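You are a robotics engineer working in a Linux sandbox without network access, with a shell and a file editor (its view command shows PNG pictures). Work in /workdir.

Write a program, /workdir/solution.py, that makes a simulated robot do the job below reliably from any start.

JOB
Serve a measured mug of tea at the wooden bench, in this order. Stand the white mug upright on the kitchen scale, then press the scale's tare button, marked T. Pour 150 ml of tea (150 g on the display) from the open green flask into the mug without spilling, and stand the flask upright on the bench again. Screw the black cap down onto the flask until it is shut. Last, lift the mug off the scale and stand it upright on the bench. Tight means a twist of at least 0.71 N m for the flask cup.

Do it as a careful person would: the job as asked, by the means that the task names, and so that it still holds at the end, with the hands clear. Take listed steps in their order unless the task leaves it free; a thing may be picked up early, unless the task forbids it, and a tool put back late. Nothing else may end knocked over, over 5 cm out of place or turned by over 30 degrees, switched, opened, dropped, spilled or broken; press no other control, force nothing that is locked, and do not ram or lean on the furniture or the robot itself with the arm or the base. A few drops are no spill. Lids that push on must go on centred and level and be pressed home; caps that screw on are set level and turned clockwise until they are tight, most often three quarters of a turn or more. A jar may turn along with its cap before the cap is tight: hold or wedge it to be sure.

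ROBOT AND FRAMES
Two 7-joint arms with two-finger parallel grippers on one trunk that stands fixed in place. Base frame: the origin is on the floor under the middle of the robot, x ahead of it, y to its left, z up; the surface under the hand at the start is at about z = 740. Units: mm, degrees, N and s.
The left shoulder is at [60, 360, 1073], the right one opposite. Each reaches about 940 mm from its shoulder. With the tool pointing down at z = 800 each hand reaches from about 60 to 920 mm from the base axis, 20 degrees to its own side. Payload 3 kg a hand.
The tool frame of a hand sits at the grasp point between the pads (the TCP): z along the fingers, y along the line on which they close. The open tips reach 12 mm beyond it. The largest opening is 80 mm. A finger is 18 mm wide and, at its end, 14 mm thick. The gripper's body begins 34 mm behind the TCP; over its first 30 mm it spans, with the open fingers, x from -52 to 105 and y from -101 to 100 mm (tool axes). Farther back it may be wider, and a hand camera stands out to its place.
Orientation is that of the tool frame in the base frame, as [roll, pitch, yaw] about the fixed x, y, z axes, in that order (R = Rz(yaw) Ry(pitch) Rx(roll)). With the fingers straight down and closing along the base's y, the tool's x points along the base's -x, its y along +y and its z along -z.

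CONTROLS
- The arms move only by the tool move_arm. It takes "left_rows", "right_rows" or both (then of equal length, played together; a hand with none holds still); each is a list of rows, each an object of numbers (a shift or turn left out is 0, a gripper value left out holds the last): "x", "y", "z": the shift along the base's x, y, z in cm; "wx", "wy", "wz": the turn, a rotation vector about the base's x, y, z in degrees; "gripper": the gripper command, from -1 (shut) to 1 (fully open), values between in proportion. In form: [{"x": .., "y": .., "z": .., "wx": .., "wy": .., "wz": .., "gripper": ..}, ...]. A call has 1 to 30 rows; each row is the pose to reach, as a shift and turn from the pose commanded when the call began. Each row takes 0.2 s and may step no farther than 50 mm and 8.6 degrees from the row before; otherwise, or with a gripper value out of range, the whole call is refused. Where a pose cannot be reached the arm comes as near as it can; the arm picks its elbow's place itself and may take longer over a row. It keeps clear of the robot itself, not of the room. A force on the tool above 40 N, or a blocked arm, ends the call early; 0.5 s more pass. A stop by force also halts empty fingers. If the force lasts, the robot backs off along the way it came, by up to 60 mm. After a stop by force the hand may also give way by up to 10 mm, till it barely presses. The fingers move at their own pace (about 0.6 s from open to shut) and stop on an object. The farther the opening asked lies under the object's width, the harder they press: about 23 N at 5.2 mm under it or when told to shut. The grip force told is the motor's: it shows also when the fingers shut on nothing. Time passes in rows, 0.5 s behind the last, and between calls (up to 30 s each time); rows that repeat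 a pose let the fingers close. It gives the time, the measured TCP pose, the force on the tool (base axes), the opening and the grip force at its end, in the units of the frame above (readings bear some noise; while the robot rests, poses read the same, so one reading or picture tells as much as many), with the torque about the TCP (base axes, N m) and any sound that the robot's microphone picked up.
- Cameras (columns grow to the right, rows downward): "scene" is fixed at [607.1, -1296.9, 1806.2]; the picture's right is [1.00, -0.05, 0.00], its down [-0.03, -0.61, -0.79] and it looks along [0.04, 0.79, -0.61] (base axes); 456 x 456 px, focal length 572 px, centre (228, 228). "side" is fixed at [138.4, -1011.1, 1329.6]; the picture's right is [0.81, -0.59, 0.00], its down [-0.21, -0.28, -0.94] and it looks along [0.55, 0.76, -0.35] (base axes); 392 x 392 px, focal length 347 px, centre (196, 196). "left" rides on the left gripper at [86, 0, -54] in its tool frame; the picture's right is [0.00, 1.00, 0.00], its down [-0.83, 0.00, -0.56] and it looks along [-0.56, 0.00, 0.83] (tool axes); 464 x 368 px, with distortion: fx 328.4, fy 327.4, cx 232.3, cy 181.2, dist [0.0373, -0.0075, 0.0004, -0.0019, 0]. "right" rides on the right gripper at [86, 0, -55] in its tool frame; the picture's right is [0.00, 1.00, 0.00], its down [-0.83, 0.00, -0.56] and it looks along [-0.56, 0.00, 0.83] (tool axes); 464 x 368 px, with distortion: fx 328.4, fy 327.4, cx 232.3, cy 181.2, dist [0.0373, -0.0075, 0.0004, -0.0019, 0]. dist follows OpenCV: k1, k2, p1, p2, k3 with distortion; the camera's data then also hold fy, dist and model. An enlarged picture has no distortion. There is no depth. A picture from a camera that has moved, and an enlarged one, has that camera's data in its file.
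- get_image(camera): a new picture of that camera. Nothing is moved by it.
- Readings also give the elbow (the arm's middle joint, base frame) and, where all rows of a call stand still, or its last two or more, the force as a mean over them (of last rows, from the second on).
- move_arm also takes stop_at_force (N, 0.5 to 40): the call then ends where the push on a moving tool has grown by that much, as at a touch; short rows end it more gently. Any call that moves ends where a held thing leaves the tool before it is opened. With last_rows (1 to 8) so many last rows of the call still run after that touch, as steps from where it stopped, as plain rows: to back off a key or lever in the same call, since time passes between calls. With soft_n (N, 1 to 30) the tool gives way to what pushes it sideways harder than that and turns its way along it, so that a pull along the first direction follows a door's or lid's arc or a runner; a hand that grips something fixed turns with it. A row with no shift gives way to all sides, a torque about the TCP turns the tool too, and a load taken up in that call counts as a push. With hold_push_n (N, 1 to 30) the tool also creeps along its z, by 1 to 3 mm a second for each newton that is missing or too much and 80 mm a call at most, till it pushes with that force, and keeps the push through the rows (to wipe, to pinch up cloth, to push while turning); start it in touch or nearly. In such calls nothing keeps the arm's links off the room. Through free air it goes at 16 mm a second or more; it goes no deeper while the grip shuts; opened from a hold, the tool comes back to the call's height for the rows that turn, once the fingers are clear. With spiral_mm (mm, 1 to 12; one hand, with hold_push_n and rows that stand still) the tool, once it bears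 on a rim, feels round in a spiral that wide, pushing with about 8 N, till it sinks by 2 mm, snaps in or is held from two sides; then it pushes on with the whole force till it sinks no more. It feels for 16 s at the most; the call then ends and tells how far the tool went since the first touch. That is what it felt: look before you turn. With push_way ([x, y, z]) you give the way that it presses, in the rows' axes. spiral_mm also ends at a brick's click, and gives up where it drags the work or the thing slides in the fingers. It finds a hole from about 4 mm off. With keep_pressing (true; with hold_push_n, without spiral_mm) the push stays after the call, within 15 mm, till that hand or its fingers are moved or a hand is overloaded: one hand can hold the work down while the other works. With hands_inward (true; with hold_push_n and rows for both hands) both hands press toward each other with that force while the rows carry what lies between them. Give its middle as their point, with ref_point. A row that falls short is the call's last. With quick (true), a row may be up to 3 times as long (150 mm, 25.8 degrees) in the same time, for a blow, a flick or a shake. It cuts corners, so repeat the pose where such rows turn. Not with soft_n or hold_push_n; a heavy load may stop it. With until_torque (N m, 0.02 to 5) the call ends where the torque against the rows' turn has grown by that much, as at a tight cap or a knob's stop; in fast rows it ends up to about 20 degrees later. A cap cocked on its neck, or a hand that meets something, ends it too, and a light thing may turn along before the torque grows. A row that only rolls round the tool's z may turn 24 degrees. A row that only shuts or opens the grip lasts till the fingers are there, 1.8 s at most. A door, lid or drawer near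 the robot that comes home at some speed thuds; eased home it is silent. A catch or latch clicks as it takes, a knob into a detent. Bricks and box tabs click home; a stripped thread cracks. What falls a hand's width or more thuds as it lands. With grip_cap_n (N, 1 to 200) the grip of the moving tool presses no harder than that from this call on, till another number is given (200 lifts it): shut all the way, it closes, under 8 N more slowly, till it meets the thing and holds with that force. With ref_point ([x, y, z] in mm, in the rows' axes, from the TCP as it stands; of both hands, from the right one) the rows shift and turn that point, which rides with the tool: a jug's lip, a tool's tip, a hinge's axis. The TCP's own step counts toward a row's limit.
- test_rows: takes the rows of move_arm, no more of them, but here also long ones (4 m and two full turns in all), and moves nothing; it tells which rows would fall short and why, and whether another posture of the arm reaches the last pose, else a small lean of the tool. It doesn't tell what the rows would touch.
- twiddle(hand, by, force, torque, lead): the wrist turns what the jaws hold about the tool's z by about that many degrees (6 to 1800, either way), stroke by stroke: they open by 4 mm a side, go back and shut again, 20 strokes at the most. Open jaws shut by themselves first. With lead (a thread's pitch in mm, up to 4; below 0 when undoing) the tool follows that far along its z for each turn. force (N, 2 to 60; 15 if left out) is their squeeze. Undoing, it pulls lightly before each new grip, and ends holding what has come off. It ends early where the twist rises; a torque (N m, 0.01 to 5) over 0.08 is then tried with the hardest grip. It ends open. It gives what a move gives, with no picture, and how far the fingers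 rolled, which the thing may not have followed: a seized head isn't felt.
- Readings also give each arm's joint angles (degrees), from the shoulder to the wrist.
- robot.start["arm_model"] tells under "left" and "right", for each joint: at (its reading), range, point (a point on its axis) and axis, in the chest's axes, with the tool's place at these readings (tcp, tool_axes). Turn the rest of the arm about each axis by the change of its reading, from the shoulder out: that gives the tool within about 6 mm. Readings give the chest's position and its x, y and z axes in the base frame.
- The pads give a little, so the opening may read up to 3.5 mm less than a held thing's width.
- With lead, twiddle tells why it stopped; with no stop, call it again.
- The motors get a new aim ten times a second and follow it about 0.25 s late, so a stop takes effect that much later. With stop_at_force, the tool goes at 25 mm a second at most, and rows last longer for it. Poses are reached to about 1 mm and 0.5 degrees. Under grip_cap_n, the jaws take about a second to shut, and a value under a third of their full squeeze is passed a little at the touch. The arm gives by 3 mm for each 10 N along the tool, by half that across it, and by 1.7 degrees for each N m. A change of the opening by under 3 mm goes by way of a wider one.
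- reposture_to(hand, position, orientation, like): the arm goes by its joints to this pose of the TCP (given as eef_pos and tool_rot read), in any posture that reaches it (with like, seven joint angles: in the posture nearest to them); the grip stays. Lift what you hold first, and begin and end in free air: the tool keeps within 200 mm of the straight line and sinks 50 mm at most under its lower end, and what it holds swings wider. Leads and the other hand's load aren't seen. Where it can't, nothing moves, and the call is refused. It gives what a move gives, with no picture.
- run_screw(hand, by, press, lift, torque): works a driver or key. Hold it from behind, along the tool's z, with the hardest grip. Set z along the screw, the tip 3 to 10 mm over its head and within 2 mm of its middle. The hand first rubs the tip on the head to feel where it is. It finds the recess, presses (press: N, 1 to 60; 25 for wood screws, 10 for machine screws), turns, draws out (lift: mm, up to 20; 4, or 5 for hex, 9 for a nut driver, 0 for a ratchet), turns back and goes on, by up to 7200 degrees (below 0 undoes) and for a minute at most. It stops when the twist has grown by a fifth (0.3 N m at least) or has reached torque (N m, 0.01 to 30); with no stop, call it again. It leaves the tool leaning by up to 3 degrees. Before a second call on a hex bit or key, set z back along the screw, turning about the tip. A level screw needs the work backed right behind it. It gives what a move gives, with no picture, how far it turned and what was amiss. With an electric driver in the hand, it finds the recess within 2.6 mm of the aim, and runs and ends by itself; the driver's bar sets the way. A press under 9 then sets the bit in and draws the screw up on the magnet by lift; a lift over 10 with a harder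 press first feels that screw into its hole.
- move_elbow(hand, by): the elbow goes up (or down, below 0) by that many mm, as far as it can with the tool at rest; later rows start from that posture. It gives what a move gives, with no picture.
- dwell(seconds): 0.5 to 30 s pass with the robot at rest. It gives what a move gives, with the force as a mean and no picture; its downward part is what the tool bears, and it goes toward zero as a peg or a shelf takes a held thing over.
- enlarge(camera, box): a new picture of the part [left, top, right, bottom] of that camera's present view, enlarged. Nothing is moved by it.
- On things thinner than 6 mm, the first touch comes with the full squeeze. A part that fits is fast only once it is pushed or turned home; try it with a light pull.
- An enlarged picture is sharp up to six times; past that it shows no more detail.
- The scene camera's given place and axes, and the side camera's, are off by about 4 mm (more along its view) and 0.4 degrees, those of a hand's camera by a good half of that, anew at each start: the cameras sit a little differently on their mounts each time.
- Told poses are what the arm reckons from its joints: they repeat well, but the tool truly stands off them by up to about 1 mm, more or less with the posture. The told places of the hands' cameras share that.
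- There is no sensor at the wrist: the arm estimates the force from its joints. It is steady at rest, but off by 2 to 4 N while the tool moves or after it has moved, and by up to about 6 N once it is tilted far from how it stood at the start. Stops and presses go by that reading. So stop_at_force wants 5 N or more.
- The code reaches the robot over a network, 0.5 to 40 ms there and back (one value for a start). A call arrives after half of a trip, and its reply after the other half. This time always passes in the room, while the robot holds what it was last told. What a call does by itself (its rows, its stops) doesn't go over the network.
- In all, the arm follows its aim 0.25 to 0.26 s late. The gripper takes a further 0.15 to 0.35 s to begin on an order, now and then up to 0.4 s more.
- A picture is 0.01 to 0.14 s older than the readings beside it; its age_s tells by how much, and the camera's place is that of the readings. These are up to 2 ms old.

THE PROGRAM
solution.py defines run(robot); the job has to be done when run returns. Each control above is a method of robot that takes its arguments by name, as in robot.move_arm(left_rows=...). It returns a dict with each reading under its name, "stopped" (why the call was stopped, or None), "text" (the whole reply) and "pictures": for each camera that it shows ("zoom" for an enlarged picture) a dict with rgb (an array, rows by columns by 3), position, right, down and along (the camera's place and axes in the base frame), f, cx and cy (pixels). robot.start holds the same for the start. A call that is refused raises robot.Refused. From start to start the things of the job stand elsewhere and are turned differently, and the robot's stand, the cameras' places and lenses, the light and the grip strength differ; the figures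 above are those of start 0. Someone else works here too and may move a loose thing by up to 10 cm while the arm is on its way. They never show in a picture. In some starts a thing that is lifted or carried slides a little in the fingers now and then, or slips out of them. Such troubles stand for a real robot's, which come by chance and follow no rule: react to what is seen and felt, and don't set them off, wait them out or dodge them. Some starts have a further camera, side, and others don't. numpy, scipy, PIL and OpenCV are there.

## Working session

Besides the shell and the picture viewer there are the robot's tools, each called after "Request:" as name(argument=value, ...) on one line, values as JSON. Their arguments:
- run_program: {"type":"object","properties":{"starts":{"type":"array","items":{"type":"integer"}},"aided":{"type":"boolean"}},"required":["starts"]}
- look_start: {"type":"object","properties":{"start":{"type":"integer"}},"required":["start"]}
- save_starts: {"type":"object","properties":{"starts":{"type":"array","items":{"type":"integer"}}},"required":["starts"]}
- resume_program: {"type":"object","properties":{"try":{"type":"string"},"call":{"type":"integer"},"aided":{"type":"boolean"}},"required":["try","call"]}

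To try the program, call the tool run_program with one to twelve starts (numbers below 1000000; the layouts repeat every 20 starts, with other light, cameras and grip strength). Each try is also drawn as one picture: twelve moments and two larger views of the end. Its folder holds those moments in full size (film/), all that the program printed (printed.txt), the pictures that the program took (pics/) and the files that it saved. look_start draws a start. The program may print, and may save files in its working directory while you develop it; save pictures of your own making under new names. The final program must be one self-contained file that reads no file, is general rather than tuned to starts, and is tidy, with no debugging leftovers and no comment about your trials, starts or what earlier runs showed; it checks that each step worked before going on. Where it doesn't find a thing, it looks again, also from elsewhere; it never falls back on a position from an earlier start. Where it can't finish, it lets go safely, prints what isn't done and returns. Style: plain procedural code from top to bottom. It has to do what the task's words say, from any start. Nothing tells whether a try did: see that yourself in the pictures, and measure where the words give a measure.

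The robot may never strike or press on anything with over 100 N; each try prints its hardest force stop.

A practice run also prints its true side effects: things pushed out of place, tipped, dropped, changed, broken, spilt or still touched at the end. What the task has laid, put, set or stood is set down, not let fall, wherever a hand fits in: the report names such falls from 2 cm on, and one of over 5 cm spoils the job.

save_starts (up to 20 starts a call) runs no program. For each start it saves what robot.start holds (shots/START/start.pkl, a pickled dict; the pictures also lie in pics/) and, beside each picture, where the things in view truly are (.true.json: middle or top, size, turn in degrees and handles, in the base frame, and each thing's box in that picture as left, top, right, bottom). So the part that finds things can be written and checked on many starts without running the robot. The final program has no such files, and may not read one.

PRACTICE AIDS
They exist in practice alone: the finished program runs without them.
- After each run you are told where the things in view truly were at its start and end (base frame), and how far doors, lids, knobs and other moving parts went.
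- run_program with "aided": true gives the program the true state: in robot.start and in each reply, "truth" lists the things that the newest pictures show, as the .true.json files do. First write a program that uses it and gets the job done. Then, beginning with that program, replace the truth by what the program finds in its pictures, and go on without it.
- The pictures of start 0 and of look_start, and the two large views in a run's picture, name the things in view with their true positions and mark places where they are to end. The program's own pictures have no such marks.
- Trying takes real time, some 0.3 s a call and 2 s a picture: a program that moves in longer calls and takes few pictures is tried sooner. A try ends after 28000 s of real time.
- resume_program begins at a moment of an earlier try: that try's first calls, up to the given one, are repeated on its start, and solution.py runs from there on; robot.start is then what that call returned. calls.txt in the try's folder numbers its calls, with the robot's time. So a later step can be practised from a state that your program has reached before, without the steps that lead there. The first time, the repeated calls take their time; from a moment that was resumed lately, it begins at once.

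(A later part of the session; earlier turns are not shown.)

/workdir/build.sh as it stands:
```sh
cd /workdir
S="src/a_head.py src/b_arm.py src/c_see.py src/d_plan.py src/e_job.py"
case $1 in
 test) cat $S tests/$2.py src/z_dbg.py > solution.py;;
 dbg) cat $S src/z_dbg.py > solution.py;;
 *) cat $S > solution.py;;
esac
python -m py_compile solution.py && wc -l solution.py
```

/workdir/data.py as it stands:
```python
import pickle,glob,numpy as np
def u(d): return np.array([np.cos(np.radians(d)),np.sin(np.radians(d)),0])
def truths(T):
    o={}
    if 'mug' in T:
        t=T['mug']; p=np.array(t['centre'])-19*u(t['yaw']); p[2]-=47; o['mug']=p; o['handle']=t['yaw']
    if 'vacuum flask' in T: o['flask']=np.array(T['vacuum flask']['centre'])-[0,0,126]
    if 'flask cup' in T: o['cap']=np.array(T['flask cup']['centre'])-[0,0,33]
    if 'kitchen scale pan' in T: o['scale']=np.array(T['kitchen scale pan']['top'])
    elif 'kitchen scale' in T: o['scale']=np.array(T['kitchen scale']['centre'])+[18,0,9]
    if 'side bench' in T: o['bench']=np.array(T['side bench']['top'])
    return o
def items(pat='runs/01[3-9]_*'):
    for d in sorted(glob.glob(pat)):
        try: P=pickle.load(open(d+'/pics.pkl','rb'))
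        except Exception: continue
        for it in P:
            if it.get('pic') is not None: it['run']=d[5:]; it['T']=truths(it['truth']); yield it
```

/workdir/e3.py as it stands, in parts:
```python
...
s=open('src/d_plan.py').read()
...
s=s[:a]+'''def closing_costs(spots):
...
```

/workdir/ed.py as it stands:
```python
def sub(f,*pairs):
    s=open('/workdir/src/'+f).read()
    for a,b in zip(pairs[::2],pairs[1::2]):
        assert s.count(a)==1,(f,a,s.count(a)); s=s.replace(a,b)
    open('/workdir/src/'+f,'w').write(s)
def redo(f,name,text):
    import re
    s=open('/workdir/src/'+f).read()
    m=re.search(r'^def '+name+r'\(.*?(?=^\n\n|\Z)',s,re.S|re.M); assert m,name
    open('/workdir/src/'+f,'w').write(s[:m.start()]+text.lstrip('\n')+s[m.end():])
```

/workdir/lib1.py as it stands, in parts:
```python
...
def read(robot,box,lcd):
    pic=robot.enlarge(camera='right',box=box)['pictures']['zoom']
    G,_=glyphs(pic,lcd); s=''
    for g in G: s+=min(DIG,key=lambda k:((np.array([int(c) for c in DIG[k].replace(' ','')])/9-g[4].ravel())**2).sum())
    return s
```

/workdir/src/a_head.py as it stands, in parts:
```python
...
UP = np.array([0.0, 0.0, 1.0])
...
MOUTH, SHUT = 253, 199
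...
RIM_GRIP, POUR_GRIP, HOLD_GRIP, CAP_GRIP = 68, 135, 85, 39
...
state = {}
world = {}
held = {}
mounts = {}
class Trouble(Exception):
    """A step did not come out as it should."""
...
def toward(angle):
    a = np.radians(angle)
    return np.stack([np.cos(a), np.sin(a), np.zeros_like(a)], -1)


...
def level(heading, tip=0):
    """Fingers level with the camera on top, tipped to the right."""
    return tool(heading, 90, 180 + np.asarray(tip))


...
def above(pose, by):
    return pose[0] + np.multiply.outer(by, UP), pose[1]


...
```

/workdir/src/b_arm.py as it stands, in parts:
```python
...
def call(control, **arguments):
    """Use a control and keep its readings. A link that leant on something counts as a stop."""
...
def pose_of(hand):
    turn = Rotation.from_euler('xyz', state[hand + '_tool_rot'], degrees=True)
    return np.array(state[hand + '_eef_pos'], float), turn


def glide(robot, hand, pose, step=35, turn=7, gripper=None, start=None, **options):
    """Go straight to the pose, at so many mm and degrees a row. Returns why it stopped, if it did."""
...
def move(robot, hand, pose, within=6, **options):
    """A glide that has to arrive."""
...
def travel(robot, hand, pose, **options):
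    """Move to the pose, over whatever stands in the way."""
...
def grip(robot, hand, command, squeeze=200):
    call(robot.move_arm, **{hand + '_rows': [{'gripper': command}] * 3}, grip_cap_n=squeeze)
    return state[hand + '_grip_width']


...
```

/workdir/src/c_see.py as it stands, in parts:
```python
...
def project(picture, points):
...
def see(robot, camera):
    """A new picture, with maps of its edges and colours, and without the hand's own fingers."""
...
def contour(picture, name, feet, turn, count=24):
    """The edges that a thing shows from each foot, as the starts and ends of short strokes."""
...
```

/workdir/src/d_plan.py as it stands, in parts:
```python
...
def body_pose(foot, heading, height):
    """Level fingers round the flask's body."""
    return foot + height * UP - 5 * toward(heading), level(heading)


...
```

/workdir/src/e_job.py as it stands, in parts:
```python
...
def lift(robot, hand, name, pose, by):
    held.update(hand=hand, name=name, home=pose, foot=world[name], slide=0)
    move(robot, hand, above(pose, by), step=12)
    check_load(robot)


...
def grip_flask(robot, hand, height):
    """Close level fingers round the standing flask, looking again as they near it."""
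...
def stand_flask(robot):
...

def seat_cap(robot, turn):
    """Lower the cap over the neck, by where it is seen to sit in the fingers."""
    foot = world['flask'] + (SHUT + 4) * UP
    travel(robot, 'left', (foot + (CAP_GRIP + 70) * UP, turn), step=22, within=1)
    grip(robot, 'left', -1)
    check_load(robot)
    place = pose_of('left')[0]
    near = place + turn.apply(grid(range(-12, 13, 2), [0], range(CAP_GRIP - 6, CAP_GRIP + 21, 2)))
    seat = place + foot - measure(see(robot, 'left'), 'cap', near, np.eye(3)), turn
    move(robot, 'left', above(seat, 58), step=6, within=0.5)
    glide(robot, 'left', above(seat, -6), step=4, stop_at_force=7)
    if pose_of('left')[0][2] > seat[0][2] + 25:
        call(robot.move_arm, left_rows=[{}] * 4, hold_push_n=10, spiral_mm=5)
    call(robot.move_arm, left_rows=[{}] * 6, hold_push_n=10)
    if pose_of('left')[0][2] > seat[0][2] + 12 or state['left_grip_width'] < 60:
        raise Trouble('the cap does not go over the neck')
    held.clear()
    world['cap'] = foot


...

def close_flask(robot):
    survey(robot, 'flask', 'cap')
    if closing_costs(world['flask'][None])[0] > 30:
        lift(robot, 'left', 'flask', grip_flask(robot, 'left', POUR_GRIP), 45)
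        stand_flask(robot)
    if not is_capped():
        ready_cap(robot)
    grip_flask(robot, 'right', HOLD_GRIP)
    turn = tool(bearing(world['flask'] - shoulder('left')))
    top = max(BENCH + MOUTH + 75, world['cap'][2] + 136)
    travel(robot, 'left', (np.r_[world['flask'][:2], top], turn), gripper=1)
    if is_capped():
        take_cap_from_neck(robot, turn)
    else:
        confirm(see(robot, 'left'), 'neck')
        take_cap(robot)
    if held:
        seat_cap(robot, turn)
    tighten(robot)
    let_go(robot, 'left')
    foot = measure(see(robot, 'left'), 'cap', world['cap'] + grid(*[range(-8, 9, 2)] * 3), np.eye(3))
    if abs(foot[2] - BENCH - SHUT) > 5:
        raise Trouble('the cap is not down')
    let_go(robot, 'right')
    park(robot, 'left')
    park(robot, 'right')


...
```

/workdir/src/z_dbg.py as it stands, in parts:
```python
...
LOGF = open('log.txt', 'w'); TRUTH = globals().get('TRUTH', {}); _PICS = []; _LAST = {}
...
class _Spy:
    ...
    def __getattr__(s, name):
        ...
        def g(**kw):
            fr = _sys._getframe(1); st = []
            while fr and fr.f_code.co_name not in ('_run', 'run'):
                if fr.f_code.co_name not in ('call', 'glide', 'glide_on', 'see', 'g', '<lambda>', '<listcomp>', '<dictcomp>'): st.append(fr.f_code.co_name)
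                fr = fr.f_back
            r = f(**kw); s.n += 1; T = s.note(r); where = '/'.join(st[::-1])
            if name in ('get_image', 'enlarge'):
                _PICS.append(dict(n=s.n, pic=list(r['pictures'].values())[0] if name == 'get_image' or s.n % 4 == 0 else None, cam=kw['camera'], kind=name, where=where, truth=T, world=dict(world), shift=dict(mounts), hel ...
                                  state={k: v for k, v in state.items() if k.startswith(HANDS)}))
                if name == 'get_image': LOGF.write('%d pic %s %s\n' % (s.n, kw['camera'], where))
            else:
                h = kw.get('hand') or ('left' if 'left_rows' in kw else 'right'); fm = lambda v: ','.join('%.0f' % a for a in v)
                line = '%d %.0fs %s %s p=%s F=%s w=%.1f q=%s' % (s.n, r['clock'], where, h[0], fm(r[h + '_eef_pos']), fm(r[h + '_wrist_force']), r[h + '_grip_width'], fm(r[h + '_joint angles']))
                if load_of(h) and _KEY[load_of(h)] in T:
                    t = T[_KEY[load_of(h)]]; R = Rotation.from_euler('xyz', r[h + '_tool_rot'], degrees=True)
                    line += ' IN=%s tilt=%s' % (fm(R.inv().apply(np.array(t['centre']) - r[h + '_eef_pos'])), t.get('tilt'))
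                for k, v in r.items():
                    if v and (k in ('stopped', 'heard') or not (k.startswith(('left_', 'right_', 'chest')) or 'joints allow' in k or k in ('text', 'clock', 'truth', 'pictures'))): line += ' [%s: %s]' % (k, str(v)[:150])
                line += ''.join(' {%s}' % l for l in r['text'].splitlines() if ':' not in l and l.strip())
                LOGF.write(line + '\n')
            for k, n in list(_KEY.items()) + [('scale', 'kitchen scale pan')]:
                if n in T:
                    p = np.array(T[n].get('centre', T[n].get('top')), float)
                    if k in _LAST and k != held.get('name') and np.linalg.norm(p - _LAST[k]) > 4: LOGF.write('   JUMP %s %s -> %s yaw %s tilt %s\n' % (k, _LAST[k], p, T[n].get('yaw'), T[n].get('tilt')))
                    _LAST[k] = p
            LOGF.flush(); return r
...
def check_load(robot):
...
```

View /workdir/runs/026_start119/film.png

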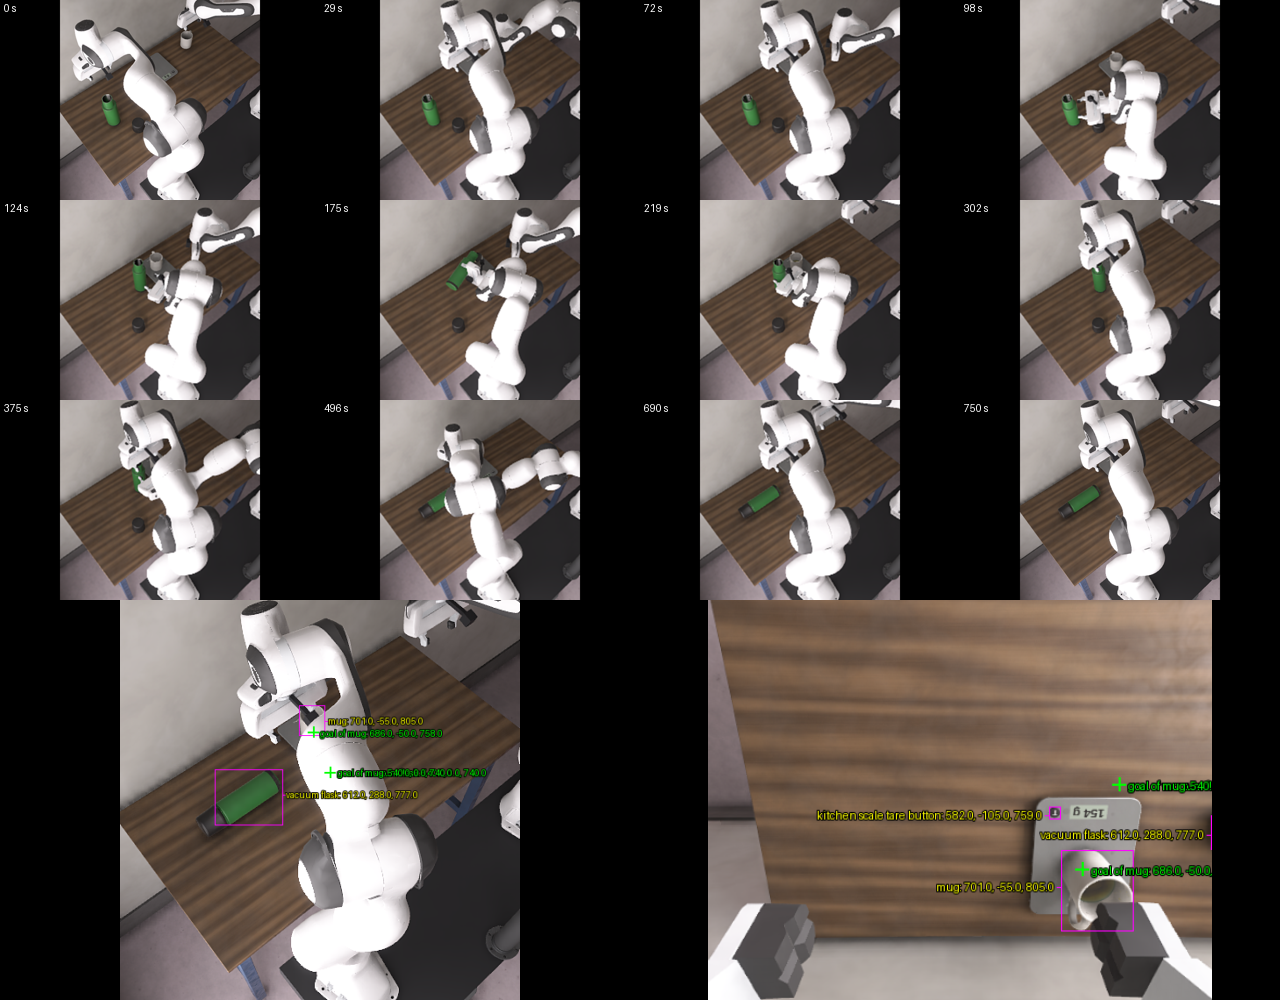

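```bash
cd /workdir && for d in runs/025_start11[2-9] runs/025_start12[0-3]; do echo "== $d"; grep -a "MEASURE neck\|MEASURE cap.*\[.* 10[0-9][0-9]\.\|close_flask/seat_cap l\|tighten\|JUMP" $d/log.txt | sed 's/close_flask//; s/ q=[^ ]*//; s/\[stopped: stopped in row.*\]$/[st]/; s/\[stopped: the twist[^]]*\]//; s/IN=[^ ]* tilt=[^ ]*//' | cut -c1-120; done | head -150
```

```text
== runs/025_start112
   JUMP flask [821. 400. 866.] -> [824. 403. 867.] yaw 97.0 tilt 2
   MEASURE neck s=0.49 [516.3 119.3 740. ] e=[0.3 0.3 0. ]
   MEASURE cap s=0.44 [ 515.9  118.8 1013.1] e=[-0.1 -0.2  0.1]
223 214s /seat_cap l p=516,119,982 F=3,-2,-1 w=73.5  [st]
224 216s /seat_cap l p=517,119,982 F=0,0,10 w=73.5 
225 217s /tighten l p=517,119,980 F=2,-0,6 w=72.0
226 222s /tighten l p=516,118,979 F=-3,-4,7 w=72.0
   JUMP cap [514. 119. 976.] -> [518. 119. 975.] yaw -73.0 tilt 1
227 245s /tighten l p=515,119,978 F=2,-2,1 w=80.0  [fingers rolled: 191.0] [strokes: 3]
   JUMP cap [518. 119. 975.] -> [515. 119. 972.] yaw 80.0 tilt 0
228 257s /tighten l p=516,119,979 F=2,-1,-1 w=80.0  [fingers rolled: 1.0] [strokes: 2]
== runs/025_start113
   MEASURE neck s=0.52 [540.3 120.2 740. ] e=[ 0.3 -0.8  0. ]
   MEASURE cap s=0.44 [ 541.   120.3 1012.6] e=[-0.  -0.7 -0.4]
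224 212s /seat_cap l p=540,120,982 F=-0,0,-1 w=73.3  [st]
225 214s /seat_cap l p=540,120,981 F=-2,1,9 w=73.3 
226 216s /tighten l p=541,120,981 F=1,4,5 w=72.6
   JUMP flask [540. 121. 866.] -> [536. 121. 867.] yaw 104.0 tilt 0
   JUMP cap [540. 121. 976.] -> [536. 120. 976.] yaw 79.0 tilt 0
227 220s /tighten l p=538,119,980 F=-5,-2,7 w=72.6
   JUMP cap [536. 120. 976.] -> [542. 122. 975.] yaw -76.0 tilt 1
228 244s /tighten l p=538,120,978 F=-1,-1,-1 w=80.0  [fingers rolled: 205.0] [strokes: 3]
   JUMP cap [542. 122. 975.] -> [538. 120. 972.] yaw 72.0 tilt 0
229 256s /tighten l p=538,120,979 F=-1,-1,0 w=80.0  [fingers rolled: 1.0] [strokes: 2]
== runs/025_start114
   MEASURE neck s=0.51 [540.9  59.4 740. ] e=[-0.1  0.4  0. ]
   MEASURE cap s=0.41 [ 540.2   59.9 1012.7] e=[ 0.2  0.9 -0.3]
217 208s /seat_cap l p=541,59,982 F=1,1,2 w=71.8  [st]
218 209s /seat_cap l p=541,59,982 F=1,1,8 w=71.8 
219 211s /tighten l p=540,59,981 F=0,2,8 w=73.4
220 215s /tighten l p=539,58,980 F=-6,-0,8 w=73.3
221 268s /tighten l p=539,60,979 F=0,1,1 w=80.0  [fingers rolled: 205.0] [strokes: 9]
   JUMP cap [541.  59. 975.] -> [538.  59. 972.] yaw 87.0 tilt 0
222 280s /tighten l p=539,60,980 F=-1,1,0 w=80.0  [fingers rolled: 1.0] [strokes: 2]
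== runs/025_start115
   MEASURE neck s=0.50 [661.2  41.  740. ] e=[ 0.2  1.  -1. ]
   MEASURE cap s=0.44 [ 661.2   41.1 1013.3] e=[0.2 0.1 0.3]
231 202s /seat_cap l p=661,41,982 F=0,-1,3 w=73.1  [st]
232 204s /seat_cap l p=661,41,982 F=-0,0,11 w=73.1 
233 206s /tighten l p=662,41,981 F=2,1,9 w=72.5
234 210s /tighten l p=660,39,980 F=-3,-2,6 w=72.5
   JUMP cap [658.  41. 976.] -> [662.  41. 975.] yaw -75.0 tilt 1
235 234s /tighten l p=659,41,978 F=0,0,2 w=80.0  [fingers rolled: 195.0] [strokes: 4]
   JUMP cap [662.  41. 975.] -> [658.  41. 972.] yaw 75.0 tilt 0
236 246s /tighten l p=659,42,979 F=-0,-2,1 w=80.0  [fingers rolled: 1.0] [strokes: 2]
== runs/025_start116
   MEASURE neck s=0.51 [500.4 160.  740. ] e=[-0.6  1.   0. ]
   MEASURE cap s=0.43 [ 500.8  159.4 1012.6] e=[-0.2  0.4 -0.4]
225 222s /seat_cap l p=500,160,983 F=-1,-3,4 w=73.5  [st]
226 224s /seat_cap l p=500,160,983 F=-2,-3,10 w=73.5 
227 226s /tighten l p=500,161,982 F=1,-1,7 w=72.1
228 230s /tighten l p=500,160,980 F=-1,-1,7 w=72.1
229 255s /tighten l p=501,161,979 F=-0,-2,2 w=80.1  [fingers rolled: 182.0] [strokes: 3]
230 267s /tighten l p=501,162,980 F=-0,0,2 w=80.1  [fingers rolled: 1.0] [strokes: 2]
== runs/025_start117
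   MEASURE neck s=0.49 [580.6 120.7 740. ] e=[ 0.6  1.7 -1. ]
   MEASURE cap s=0.43 [ 580.   121.1 1013.2] e=[ 1.   0.1 -0.8]
228 200s /seat_cap l p=581,120,982 F=0,-0,0 w=73.1  [st]
229 202s /seat_cap l p=581,120,981 F=-0,-2,10 w=73.1 
230 203s /tighten l p=581,121,980 F=1,1,7 w=72.7
231 208s /tighten l p=580,119,979 F=-5,-4,7 w=72.6
   JUMP cap [577. 120. 976.] -> [582. 120. 975.] yaw -72.0 tilt 1
232 232s /tighten l p=580,121,978 F=-1,-0,1 w=80.0  [fingers rolled: 206.0] [strokes: 4]
   JUMP cap [582. 120. 975.] -> [577. 119. 972.] yaw 86.0 tilt 0
233 243s /tighten l p=580,122,978 F=-0,-0,0 w=80.0  [fingers rolled: 1.0] [strokes: 2]
== runs/025_start118
   MEASURE neck s=0.53 [681.7  98.8 740. ] e=[ 0.7 -0.2  0. ]
   MEASURE cap s=0.42 [ 681.6   98.8 1013.8] e=[-0.4 -0.2 -0.2]
223 204s /seat_cap l p=683,99,982 F=-1,1,1 w=73.4  [st]
224 206s /seat_cap l p=683,99,982 F=-3,0,11 w=73.4 
225 207s /tighten l p=682,99,980 F=-3,2,6 w=72.7
   JUMP cap [683.  99. 976.] -> [679.  98. 976.] yaw 87.0 tilt 0
226 212s /tighten l p=680,97,979 F=-7,-0,8 w=72.7
227 237s /tighten l p=680,98,976 F=0,1,0 w=79.9  [fingers rolled: 228.0] [strokes: 4]
   JUMP cap [682.  99. 975.] -> [679.  99. 972.] yaw 84.0 tilt 0
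228 249s /tighten l p=680,99,977 F=0,1,-1 w=79.9  [fingers rolled: 1.0] [strokes: 2]
== runs/025_start119
   MEASURE neck s=0.51 [500.1  99.5 740. ] e=[0.1 0.5 0. ]
   MEASURE cap s=0.43 [ 501.3   99.5 1011.1] e=[ 0.3 -0.5 -1.9]
219 211s /seat_cap l p=499,99,981 F=3,-3,1 w=73.3  [st]
220 213s /seat_cap l p=500,100,981 F=1,-4,9 w=73.3 
221 214s /tighten l p=501,100,980 F=4,-0,5 w=73.0
222 219s /tighten l p=499,99,979 F=1,-4,6 w=73.0
   JUMP cap [497. 100. 976.] -> [502. 101. 975.] yaw -30.0 tilt 1
223 243s /tighten l p=501,100,978 F=2,0,-0 w=80.2  [fingers rolled: 197.0] [strokes: 3]
   JUMP cap [502. 101. 975.] -> [500.  99. 972.] yaw 120.0 tilt 0
224 254s /tighten l p=501,100,979 F=1,-0,0 w=80.2  [fingers rolled: 1.0] [strokes: 2]
== runs/025_start120
   MEASURE neck s=0.54 [539.7 100.3 740. ] e=[-1.3  1.3  0. ]
   MEASURE neck s=0.53 [539.8 100.1 740. ] e=[-0.2  1.1  0. ]
   MEASURE cap s=0.39 [ 539.9  100.2 1012. ] e=[-0.1  0.2  0. ]
266 269s /seat_cap l p=540,100,982 F=0,-2,1 w=71.7  [st]
267 271s /seat_cap l p=540,100,982 F=-2,-0,9 w=71.7 
268 272s /tighten l p=540,100,981 F=1,0,6 w=72.2
269 277s /tighten l p=538,99,980 F=-2,-4,6 w=71.7
270 301s /tighten l p=538,99,978 F=0,-1,-1 w=80.1  [fingers rolled: 187.0] [strokes: 3]
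271 313s /tighten l p=538,99,978 F=1,1,0 w=80.1  [fingers rolled: 1.0] [strokes: 2]
== runs/025_start121
   MEASURE neck s=0.51 [600.9  99.6 740. ] e=[-0.1  0.6 -1. ]
   MEASURE cap s=0.37 [ 599.6   99.4 1012.2] e=[-0.4  0.4 -0.8]
233 208s /seat_cap l p=602,100,982 F=-3,-0,0 w=72.9  [st]
234 210s /seat_cap l p=602,100,982 F=-5,-0,10 w=72.9 
235 212s /tighten l p=602,100,982 F=1,2,6 w=71.6
236 216s /tighten l p=601,98,980 F=-4,-0,5 w=71.6
237 242s /tighten l p=603,99,978 F=-3,2,0 w=80.0  [fingers rolled: 193.0] [strokes: 3]
238 254s /tighten l p=603,99,978 F=-2,1,-1 w=80.0  [fingers rolled: 1.0] [strokes: 2]
== runs/025_start122
   JUMP mug [ 625. -100.  806.] -> [ 621. -100.  805.] yaw -23.0 tilt 0
   MEASURE neck s=0.51 [520.4  79.8 740. ] e=[-0.6  0.8  0. ]
   MEASURE cap s=0.43 [ 520.    79.3 1011.5] e=[-1.   0.3 -0.5]
229 216s /seat_cap l p=520,79,982 F=-1,2,1 w=71.8  [st]
230 218s /seat_cap l p=520,79,982 F=-4,-0,9 w=71.8 
231 219s /tighten l p=520,79,982 F=-0,4,9 w=73.3
232 224s /tighten l p=520,79,981 F=-2,-1,7 w=73.3
233 248s /tighten l p=520,80,979 F=2,1,1 w=80.0  [fingers rolled: 204.0] [strokes: 3]
234 259s /tighten l p=520,80,980 F=2,0,1 w=80.0  [fingers rolled: 1.0] [strokes: 2]
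== runs/025_start123
   MEASURE neck s=0.52 [599.7  39.7 740. ] e=[-0.3 -0.3  0. ]
   MEASURE cap s=0.42 [ 599.1   40.2 1013. ] e=[0.1 0.2 0. ]
222 213s /seat_cap l p=600,39,981 F=1,-1,1 w=72.0  [st]
223 214s /seat_cap l p=601,39,981 F=-3,1,9 w=72.0 
224 216s /tighten l p=601,40,981 F=3,4,9 w=73.6
225 221s /tighten l p=600,38,980 F=-3,-2,9 w=73.3
226 245s /tighten l p=601,39,978 F=-1,-0,0 w=80.1  [fingers rolled: 204.0] [strokes: 4]
227 258s /tighten l p=601,40,979 F=0,2,1 w=80.1  [fingers rolled: 1.0] [strokes: 2]
```

```bash
cd /workdir && cat m1.py | head -30; cat > t31.py <<'E'
import pickle,glob,numpy as np,cv2,sys
exec(''.join(open('/workdir/src/'+f).read() for f in('a_head.py','b_arm.py','c_see.py')))
from data import truths
class R:
    def __init__(s,it): s.it=it
    def get_image(s,camera): return dict(pictures={camera:s.it['pic']},text='',stopped=None)
def load(it):
    state.update(it['state']); world.clear(); world.update(it['world']); mounts.update(it['shift']); held.clear()
    return see(R(it),it['cam'])
if __name__=='__main__':
    ims=[]
    for d,ns in (('runs/026_start119',(396,412)),('runs/025_start112',None)):
        for it in pickle.load(open(d+'/pics.pkl','rb')):
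            if (ns and it['n'] in ns) or (not ns and it['where'] in('close_flask/seat_cap','close_flask')and len(ims)<4):
                p=load(it); im=cv2.resize(np.ascontiguousarray(p['rgb'][...,::-1]),None,fx=1.4,fy=1.4)
                T=truths(it['truth']); name='cap' if 'seat' in it['where'] else 'neck'; f=T['cap' if name=='cap' else 'flask']
                a,b=contour(p,name,f[None],0,72)
                for u in project(p,a[0]): cv2.circle(im,tuple(((u+.5)*1.4).astype(int).tolist()),1,(0,0,255),-1)
                ims.append(im)
    cv2.imwrite('pics/d.png',np.vstack([np.hstack(ims[:2]),np.hstack(ims[2:4])]))
E
python t31.py
```

```text
from data import *
import cv2,sys
def sheet(ims,cols,out,scale=1):
    ims=[cv2.resize(i,(int(464*scale),int(368*scale))) for i in ims]
    while len(ims)%cols: ims.append(np.zeros_like(ims[0]))
    cv2.imwrite(out,np.vstack([np.hstack(ims[k:k+cols]) for k in range(0,len(ims),cols)])[...,::-1])
def lab(it,t=''):
    im=np.ascontiguousarray(it['pic']['rgb']).copy(); cv2.putText(im,'%s #%d %s'%(it['run'],it['n'],t),(4,18),0,.55,(255,0,0),2); return im
if __name__=='__main__':
    L=[it for it in items('runs/018_start3[46]') if 'lift' in it['where']]
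    for it in L: print(it['run'],it['n'],it['cam'],it['where'],it['held'],it['truth'].get('mug'))
    sheet([lab(it) for it in L[:16]],4,'pics/a.png',.8)
```

View /workdir/pics/d.png

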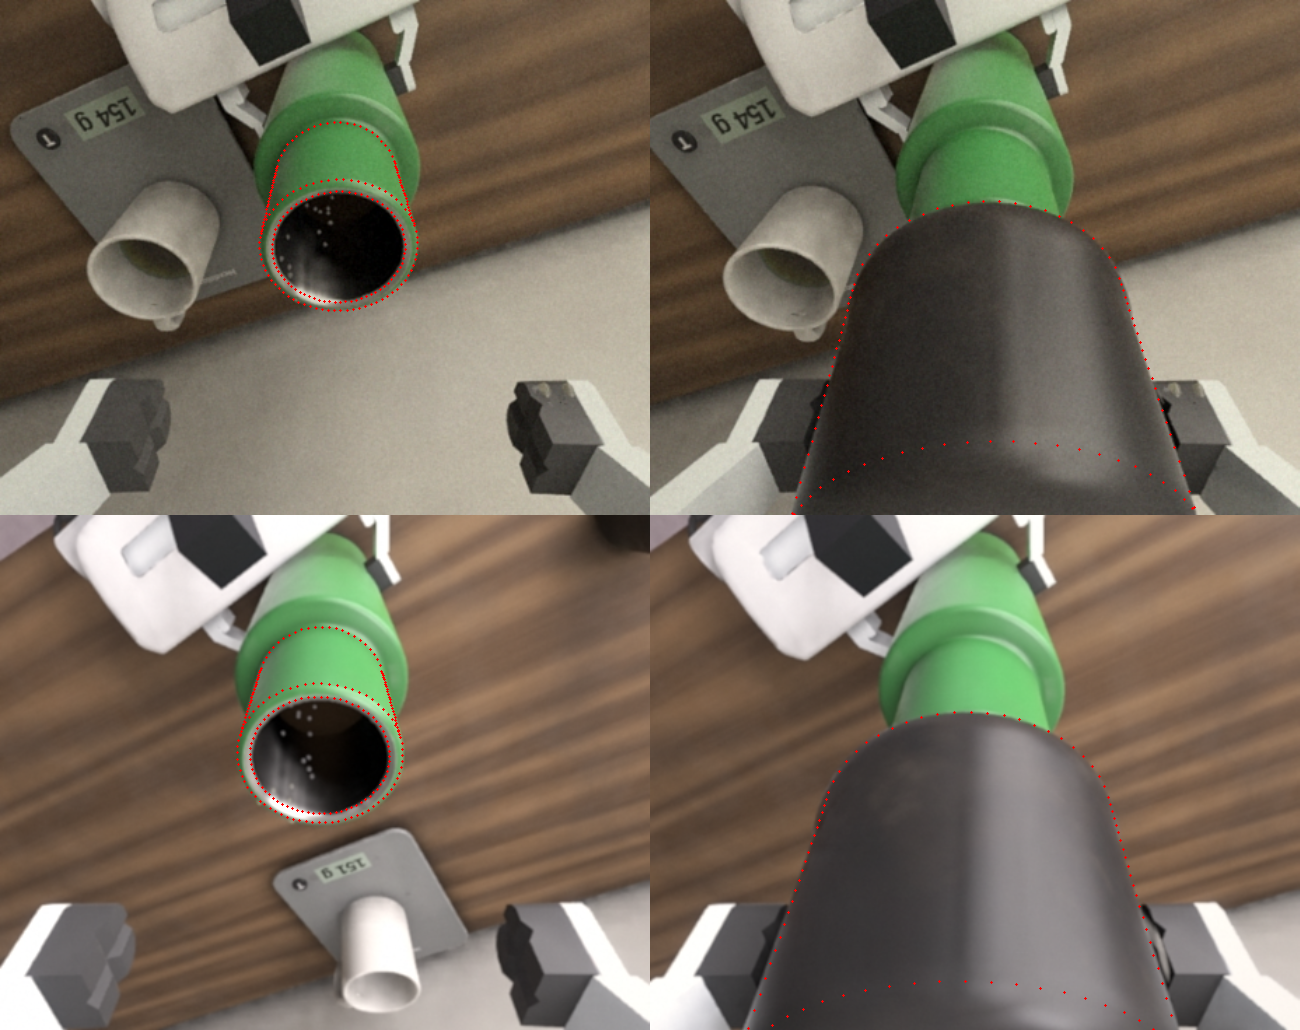

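```bash
cd /workdir && grep -ac "since the first touch" runs/02[3-6]*/log.txt | grep -v ":0"; sed -n 417,422p runs/026_start119/calls.txt | cut -c1-150; cat > solution.py <<'E'
import numpy as np
def show(t, r):
    T = {x['name']: x for x in r.get('truth', [])}
    print(t, 'L', r['left_eef_pos'], r['left_wrist_force'], r['left_grip_width'], '| R', r['right_eef_pos'], r['right_wrist_force'], r['right_torque'], r['right_grip_width'], r['right_finger_force'], '|',
          [(T[n]['centre'], T[n].get('yaw'), T[n].get('tilt')) for n in ('vacuum flask', 'flask cup') if n in T], r['stopped'], r.get('fingers rolled'))
def run(robot):
    show('start', robot.start)
    for k in range(6):
        r = robot.twiddle(hand='left', by=50, force=23, torque=1.0, lead=3); show('tw', r)
        robot.get_image(camera='left')
        if r['right_grip_width'] < 60: break
E
```

```text
runs/023_start111/log.txt:1
runs/026_start119/log.txt:1
417 458.1 s move_arm
418 459.8 s move_arm
419 461.9 s move_arm
420 466.4 s move_arm
421 496.2 s twiddle
422 498.0 s move_arm
```

Request:
resume_program(try="runs/026_start119", call=420, aided=true)

```text
start 119: the program ran to its end; ended at 528 s after 10 calls; force stops 0; side effects: none; picture: runs/027_start119/film.png
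truly, at the start (base frame, mm): mug middle [717.0, -351.0, 787.0], turned -68.0 degrees; kitchen scale pan top [686.0, -50.0, 758.0], turned -90.0 degrees; kitchen scale tare button middle [582.0, -105.0, 759.0], slid to -0.0 (shut 0.0, open 2.0); vacuum flask middle [545.0, 385.0, 866.0], turned 154.0 degrees; side bench top [540.0, 0.0, 740.0], turned 90.0 degrees; kitchen scale middle [668.0, -50.0, 749.0], turned -90.0 degrees; flask cup middle [420.0, 300.0, 773.0], turned 90.0 degrees
truly, at the end (base frame, mm): mug middle [701.0, -55.0, 805.0], turned -22.0 degrees; kitchen scale pan top [686.0, -50.0, 758.0], turned -90.0 degrees; vacuum flask middle [681.0, 123.0, 866.0], turned 94.0 degrees; side bench top [540.0, 0.0, 740.0], turned 90.0 degrees; flask cup middle [681.0, 123.0, 972.0], turned 96.0 degrees; kitchen scale middle [668.0, -50.0, 749.0], turned -90.0 degrees
truly, parts that move: kitchen scale tare button slides from 0 (shut) to 2 (open) mm: -0 at the start, -0 to 1.5 on the way, -0 at the end
start L [631.1, 135.6, 979.6] [6.3, -8.1, 8.2] 73.3 | R [616.6, 132.3, 825.0] [-6.2, 7.0, -2.8] [-0.21, -0.52, 0.35] 73.3 34.0 | [([631.0, 133.0, 867.0], 145.0, 1), ([629.0, 134.0, 975.0], -25.0, 1)] None None
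tw L [628.6, 137.2, 974.5] [2.1, -3.4, 3.5] 80.2 | R [618.7, 131.0, 825.1] [-3.8, 6.7, -3.7] [0.16, -0.64, 0.37] 73.3 33.8 | [([634.0, 131.0, 867.0], 145.0, 1), ([635.0, 132.0, 974.0], -81.0, 1)] None 50.0
tw L [630.2, 134.1, 974.8] [2.6, -2.1, -0.2] 80.2 | R [620.2, 128.4, 824.8] [-1.3, 0.3, -4.3] [0.1, -0.53, 0.26] 73.3 33.6 | [([636.0, 129.0, 867.0], 144.0, 0), ([636.0, 129.0, 973.0], -130.0, 0)] None 50.0
tw L [629.9, 133.6, 975.8] [1.9, -1.6, 0.0] 80.2 | R [620.6, 128.3, 824.9] [-0.9, 0.5, -2.7] [0.23, -0.53, 0.28] 73.0 32.6 | [([637.0, 128.0, 867.0], 143.0, 1), ([637.0, 129.0, 973.0], -175.0, 1)] None 50.0
tw L [628.6, 133.7, 975.9] [2.5, 1.1, 0.9] 80.2 | R [620.9, 127.6, 824.4] [-2.0, 0.0, -1.7] [0.21, -0.34, 0.11] 71.4 27.6 | [([640.0, 128.0, 867.0], 139.0, 0), ([640.0, 128.0, 972.0], 143.0, 0)] None 50.0
tw L [629.6, 135.6, 974.0] [2.8, -2.1, 0.5] 0.0 | R [621.4, 128.5, 825.7] [-0.7, 1.3, -3.9] [0.02, -0.68, 0.33] 0.0 22.9 | [([681.0, 123.0, 866.0], 94.0, 0), ([681.0, 123.0, 972.0], 96.0, 0)] the grip shut on nothing 31.0
```

```bash
cd /workdir; ls src tests; python - <<'E'
import pickle,glob,numpy as np
from data import truths
from scipy.spatial.transform import Rotation as R
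for d in sorted(glob.glob('runs/02[356]_*')):
    try: P=pickle.load(open(d+'/pics.pkl','rb'))
    except Exception: continue
    o=[]
    for it in P:
        if it['where'] in('close_flask','close_flask/seat_cap') and it['state']['right_grip_width']<79:
            T=truths(it['truth']); s=it['state']
            if 'flask' in T:
                v=R.from_euler('xyz',s['right_tool_rot'],degrees=True).inv().apply(T['flask']-s['right_eef_pos'])
                o.append('%.0f,%.0f w%.1f F%.0f'%(v[2],v[1],s['right_grip_width'],s['right_finger_force']))
    print(d[5:],' | '.join(o))
E
grep -a -B3 -A7 "since the first touch" runs/023_start111/log.txt | sed 's/close_flask//; s/ q=[^ ]*//' | cut -c1-150; grep -a "MEASURE cap\|MEASURE neck" runs/023_start111/log.txt
```

```text
src:
a_head.py
b_arm.py
c_fake.py
c_see.py
d_plan.py
e_job.py
z_dbg.py

tests:
capforce.py
carry.py
drop.py
fault.py
mugpics.py
quarter.py
023_start100 6,0 w72.8 F30 | 6,0 w72.8 F29 | 10,1 w73.3 F30
023_start101 5,-0 w74.4 F26 | 5,-0 w74.4 F25 | 3,0 w73.0 F24
023_start102 6,0 w74.4 F39 | 6,-0 w74.4 F40 | 13,-0 w72.8 F38
023_start103 5,1 w74.5 F28 | 6,0 w74.6 F28 | 6,0 w74.6 F28 | 4,0 w74.1 F27
023_start104 6,-0 w74.2 F29 | 6,0 w74.2 F30 | 10,0 w73.9 F28
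023_start105 6,0 w74.2 F27 | 6,0 w74.2 F27 | 2,-0 w74.2 F27
023_start106 6,-0 w73.6 F27 | 6,-0 w73.6 F27 | 4,-1 w74.2 F27
023_start107 6,1 w74.4 F39 | 6,1 w74.4 F39 | 5,1 w74.1 F38
023_start108 5,-1 w74.3 F30 | 5,-1 w74.3 F30 | 2,-2 w74.3 F30
023_start109 5,-0 w74.0 F40 | 5,-0 w74.0 F40 | 4,-0 w74.2 F39
023_start110 5,1 w74.2 F37 | 5,1 w74.2 F37 | 8,0 w72.9 F32
023_start111 7,-0 w72.8 F41 | 7,-0 w72.8 F41 | 4,-1 w74.1 F41
025_start112 5,0 w74.3 F22 | 6,0 w74.3 F22 | 3,-0 w74.3 F22
025_start113 4,-0 w74.2 F45 | 5,-0 w74.2 F44 | 3,1 w74.1 F43
025_start114 6,0 w74.4 F38 | 6,0 w74.4 F38 | 3,-0 w74.2 F37
025_start115 7,1 w73.1 F26 | 7,0 w73.1 F25 | 4,1 w74.3 F25
025_start116 5,-0 w73.8 F27 | 5,-1 w73.8 F28 | 5,-0 w72.8 F25
025_start117 5,1 w74.5 F24 | 5,1 w74.5 F24 | 3,1 w74.3 F24
025_start118 6,-0 w73.8 F27 | 6,-0 w73.8 F27 | 3,-0 w74.3 F27
025_start119 6,-0 w74.1 F34 | 7,-0 w74.1 F34 | 7,1 w74.5 F34
025_start120 7,-0 w72.8 F26 | 5,-0 w72.8 F27 | 5,-0 w72.8 F26 | 3,-0 w74.1 F26
025_start121 6,-1 w74.3 F45 | 6,-1 w74.3 F45 | 8,-1 w72.9 F43
025_start122 5,-0 w74.5 F30 | 6,0 w74.5 F30 | 4,-0 w72.9 F26
025_start123 6,1 w74.4 F34 | 6,1 w74.4 F34 | 7,1 w74.4 F34
026_start100 6,-1 w72.8 F30 | 7,1 w72.8 F30 | 7,1 w72.8 F30 | 5,0 w72.8 F30 | 6,0 w72.8 F30 | 6,0 w72.8 F30 | 6,1 w72.8 F30 | 6,1 w72.8 F30 | 7,0 w72.8 F31 | 6,-0 w72.8 F30
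026_start103 6,1 w74.3 F28 | 6,0 w74.1 F28 | 6,0 w74.1 F28 | 4,0 w74.1 F28
026_start105 5,-1 w74.5 F27 | 5,-0 w74.5 F27 | 6,-0 w74.5 F27 | 9,-0 w73.9 F26
026_start107 5,1 w74.1 F39 | 6,1 w74.1 F38 | 6,1 w74.1 F39 | 4,0 w74.1 F39
026_start112 5,-0 w73.5 F22 | 5,-1 w73.3 F22 | 5,-1 w73.3 F22 | 3,-0 w74.3 F22
026_start113 6,0 w73.4 F44 | 5,1 w73.4 F44 | 5,0 w73.4 F44 | 5,-0 w73.4 F44 | 8,0 w72.8 F41
026_start116 7,-1 w73.1 F28 | 6,-1 w73.5 F28 | 5,-1 w73.5 F28 | 11,-1 w73.1 F28
026_start119 6,-0 w74.5 F34 | 6,-0 w74.5 F34 | 6,-0 w74.5 F34
   MEASURE cap s=0.38 [ 540.2  121.4 1013.2] e=[-0.8 -0.6  0.2]
219 202s /seat_cap/move l p=542,121,1040 F=-2,0,0 w=72.9 IN=1,-0,7 tilt=0
220 203s /seat_cap l p=542,121,1032 F=-2,-1,0 w=72.9 IN=0,0,6 tilt=0 [stopped: stopped in row 4 (left hand): the force on the tool changed by as much 
221 224s /seat_cap l p=541,121,982 F=1,2,9 w=72.8 IN=1,-0,6 tilt=0 [the left tool went since the first touch: [-1.0, 0.2, 0.0]]
222 225s /seat_cap l p=541,121,982 F=1,2,10 w=72.8 IN=1,-0,6 tilt=0
223 227s /tighten l p=540,122,983 F=1,6,7 w=71.7
224 231s /tighten l p=538,120,982 F=-6,1,8 w=71.5
   JUMP cap [536. 121. 976.] -> [541. 122. 975.] yaw -71.0 tilt 1
225 256s /tighten l p=539,121,980 F=-1,1,1 w=80.0 [stopped: the twist at the wrist rose to the torque asked for] [fingers rolled: 210.0] [strokes: 3]
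   JUMP cap [541. 122. 975.] -> [538. 122. 972.] yaw 79.0 tilt 0
226 267s /tighten l p=539,121,980 F=-2,1,1 w=80.0 [stopped: the twist at the wrist rose to the torque asked for] [fingers rolled: 1.0] [strokes: 2]
   MEASURE neck s=0.51 [541.3 121.1 740. ] e=[ 0.3 -0.9  0. ]
   MEASURE cap s=0.70 [621.2 299.5 740. ] e=[ 1.2 -0.5  0. ]
   MEASURE cap s=0.63 [619.9 300.1 740. ] e=[-0.1  0.1  0. ]
   MEASURE cap s=0.38 [ 540.2  121.4 1013.2] e=[-0.8 -0.6  0.2]
   MEASURE cap s=0.58 [538.2 121.1 939.5] e=[ 0.2 -0.9  0.5]
```

```bash
cd /workdir && python - <<'E'
from ed import *
redo('e_job.py','seat_cap','''
def seat_cap(robot, turn):
    """Lower the cap over the neck; where it meets the rim, feel for the way in."""
    foot = world['flask'] + (SHUT + 4) * UP
    travel(robot, 'left', (foot + (CAP_GRIP + 70) * UP, turn), step=22, within=1)
    grip(robot, 'left', -1)
    check_load(robot)
    seat = foot + (CAP_GRIP + held['slide']) * UP, turn
    move(robot, 'left', above(seat, 58), step=6, within=0.5)
    glide(robot, 'left', above(seat, -6), step=4, stop_at_force=7)
    if pose_of('left')[0][2] > seat[0][2] + 25:
        call(robot.move_arm, left_rows=[{}] * 4, hold_push_n=10, spiral_mm=5)
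    call(robot.move_arm, left_rows=[{}] * 6, hold_push_n=10)
    if pose_of('left')[0][2] > seat[0][2] + 12 or state['left_grip_width'] < 60:
        raise Trouble('the cap does not go over the neck')
    held.clear()
    world['cap'] = foot
''')
sub('d_plan.py',"    return foot + height * UP - 5 * toward(heading), level(heading)","    return foot + height * UP - (2 if height == HOLD_GRIP else 5) * toward(heading), level(heading)")
sub('z_dbg.py',"                LOGF.write(line + '\\n')\n","""                if 'close_flask' in where and r['right_grip_width'] < 79 and 'vacuum flask' in T and ('grip_flask' in where or 'tighten' in where or 'seat' in where):
                    t = T['vacuum flask']; v = Rotation.from_euler('xyz', r['right_tool_rot'], degrees=True).inv().apply(np.array(t['centre']) - r['right_eef_pos']); c = T.get('flask cup', {})
                    line += ' HOLD=%.0f,%.0f w%.1f fy%s t%s cy%s cz%s Tz=%.2f/%.2f' % (v[2], v[1], r['right_grip_width'], t.get('yaw'), t.get('tilt'), c.get('yaw'), c.get('centre', [0] * 3)[2], r['left_torque'][2], r['right_torque'][2])
                LOGF.write(line + '\\n')
""")
E
cat > tests/caponly.py <<'E'

def mug_on_scale(robot): pass
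def tare(robot): pass
def mug_on_bench(robot): pass
def pour(robot):
    world['tea'] = 0
    lift(robot, 'left', 'flask', grip_flask(robot, 'left', POUR_GRIP), 45)
    stand_flask(robot)
E
cat > hold.sh <<'E'
for d in "$@"; do echo "== $d"; grep -a "HOLD=\|PRINT While\|JUMP flask" $d/log.txt | grep -av "seat_cap/" | sed 's/close_flask\///; s/ q=[^ ]*//; s/\[stopped: stopped in row \([0-9]*\)[^]]*\]/[st \1]/; s/\[stopped: the twist[^]]*\]/[tq]/; s/IN=[^ ]* tilt=[^ ]*//; s/the left tool went since the first touch/SPIRAL/; s/fingers rolled: //' | cut -c1-170; done
E
sh build.sh test caponly
```

```text
1376 solution.py
```

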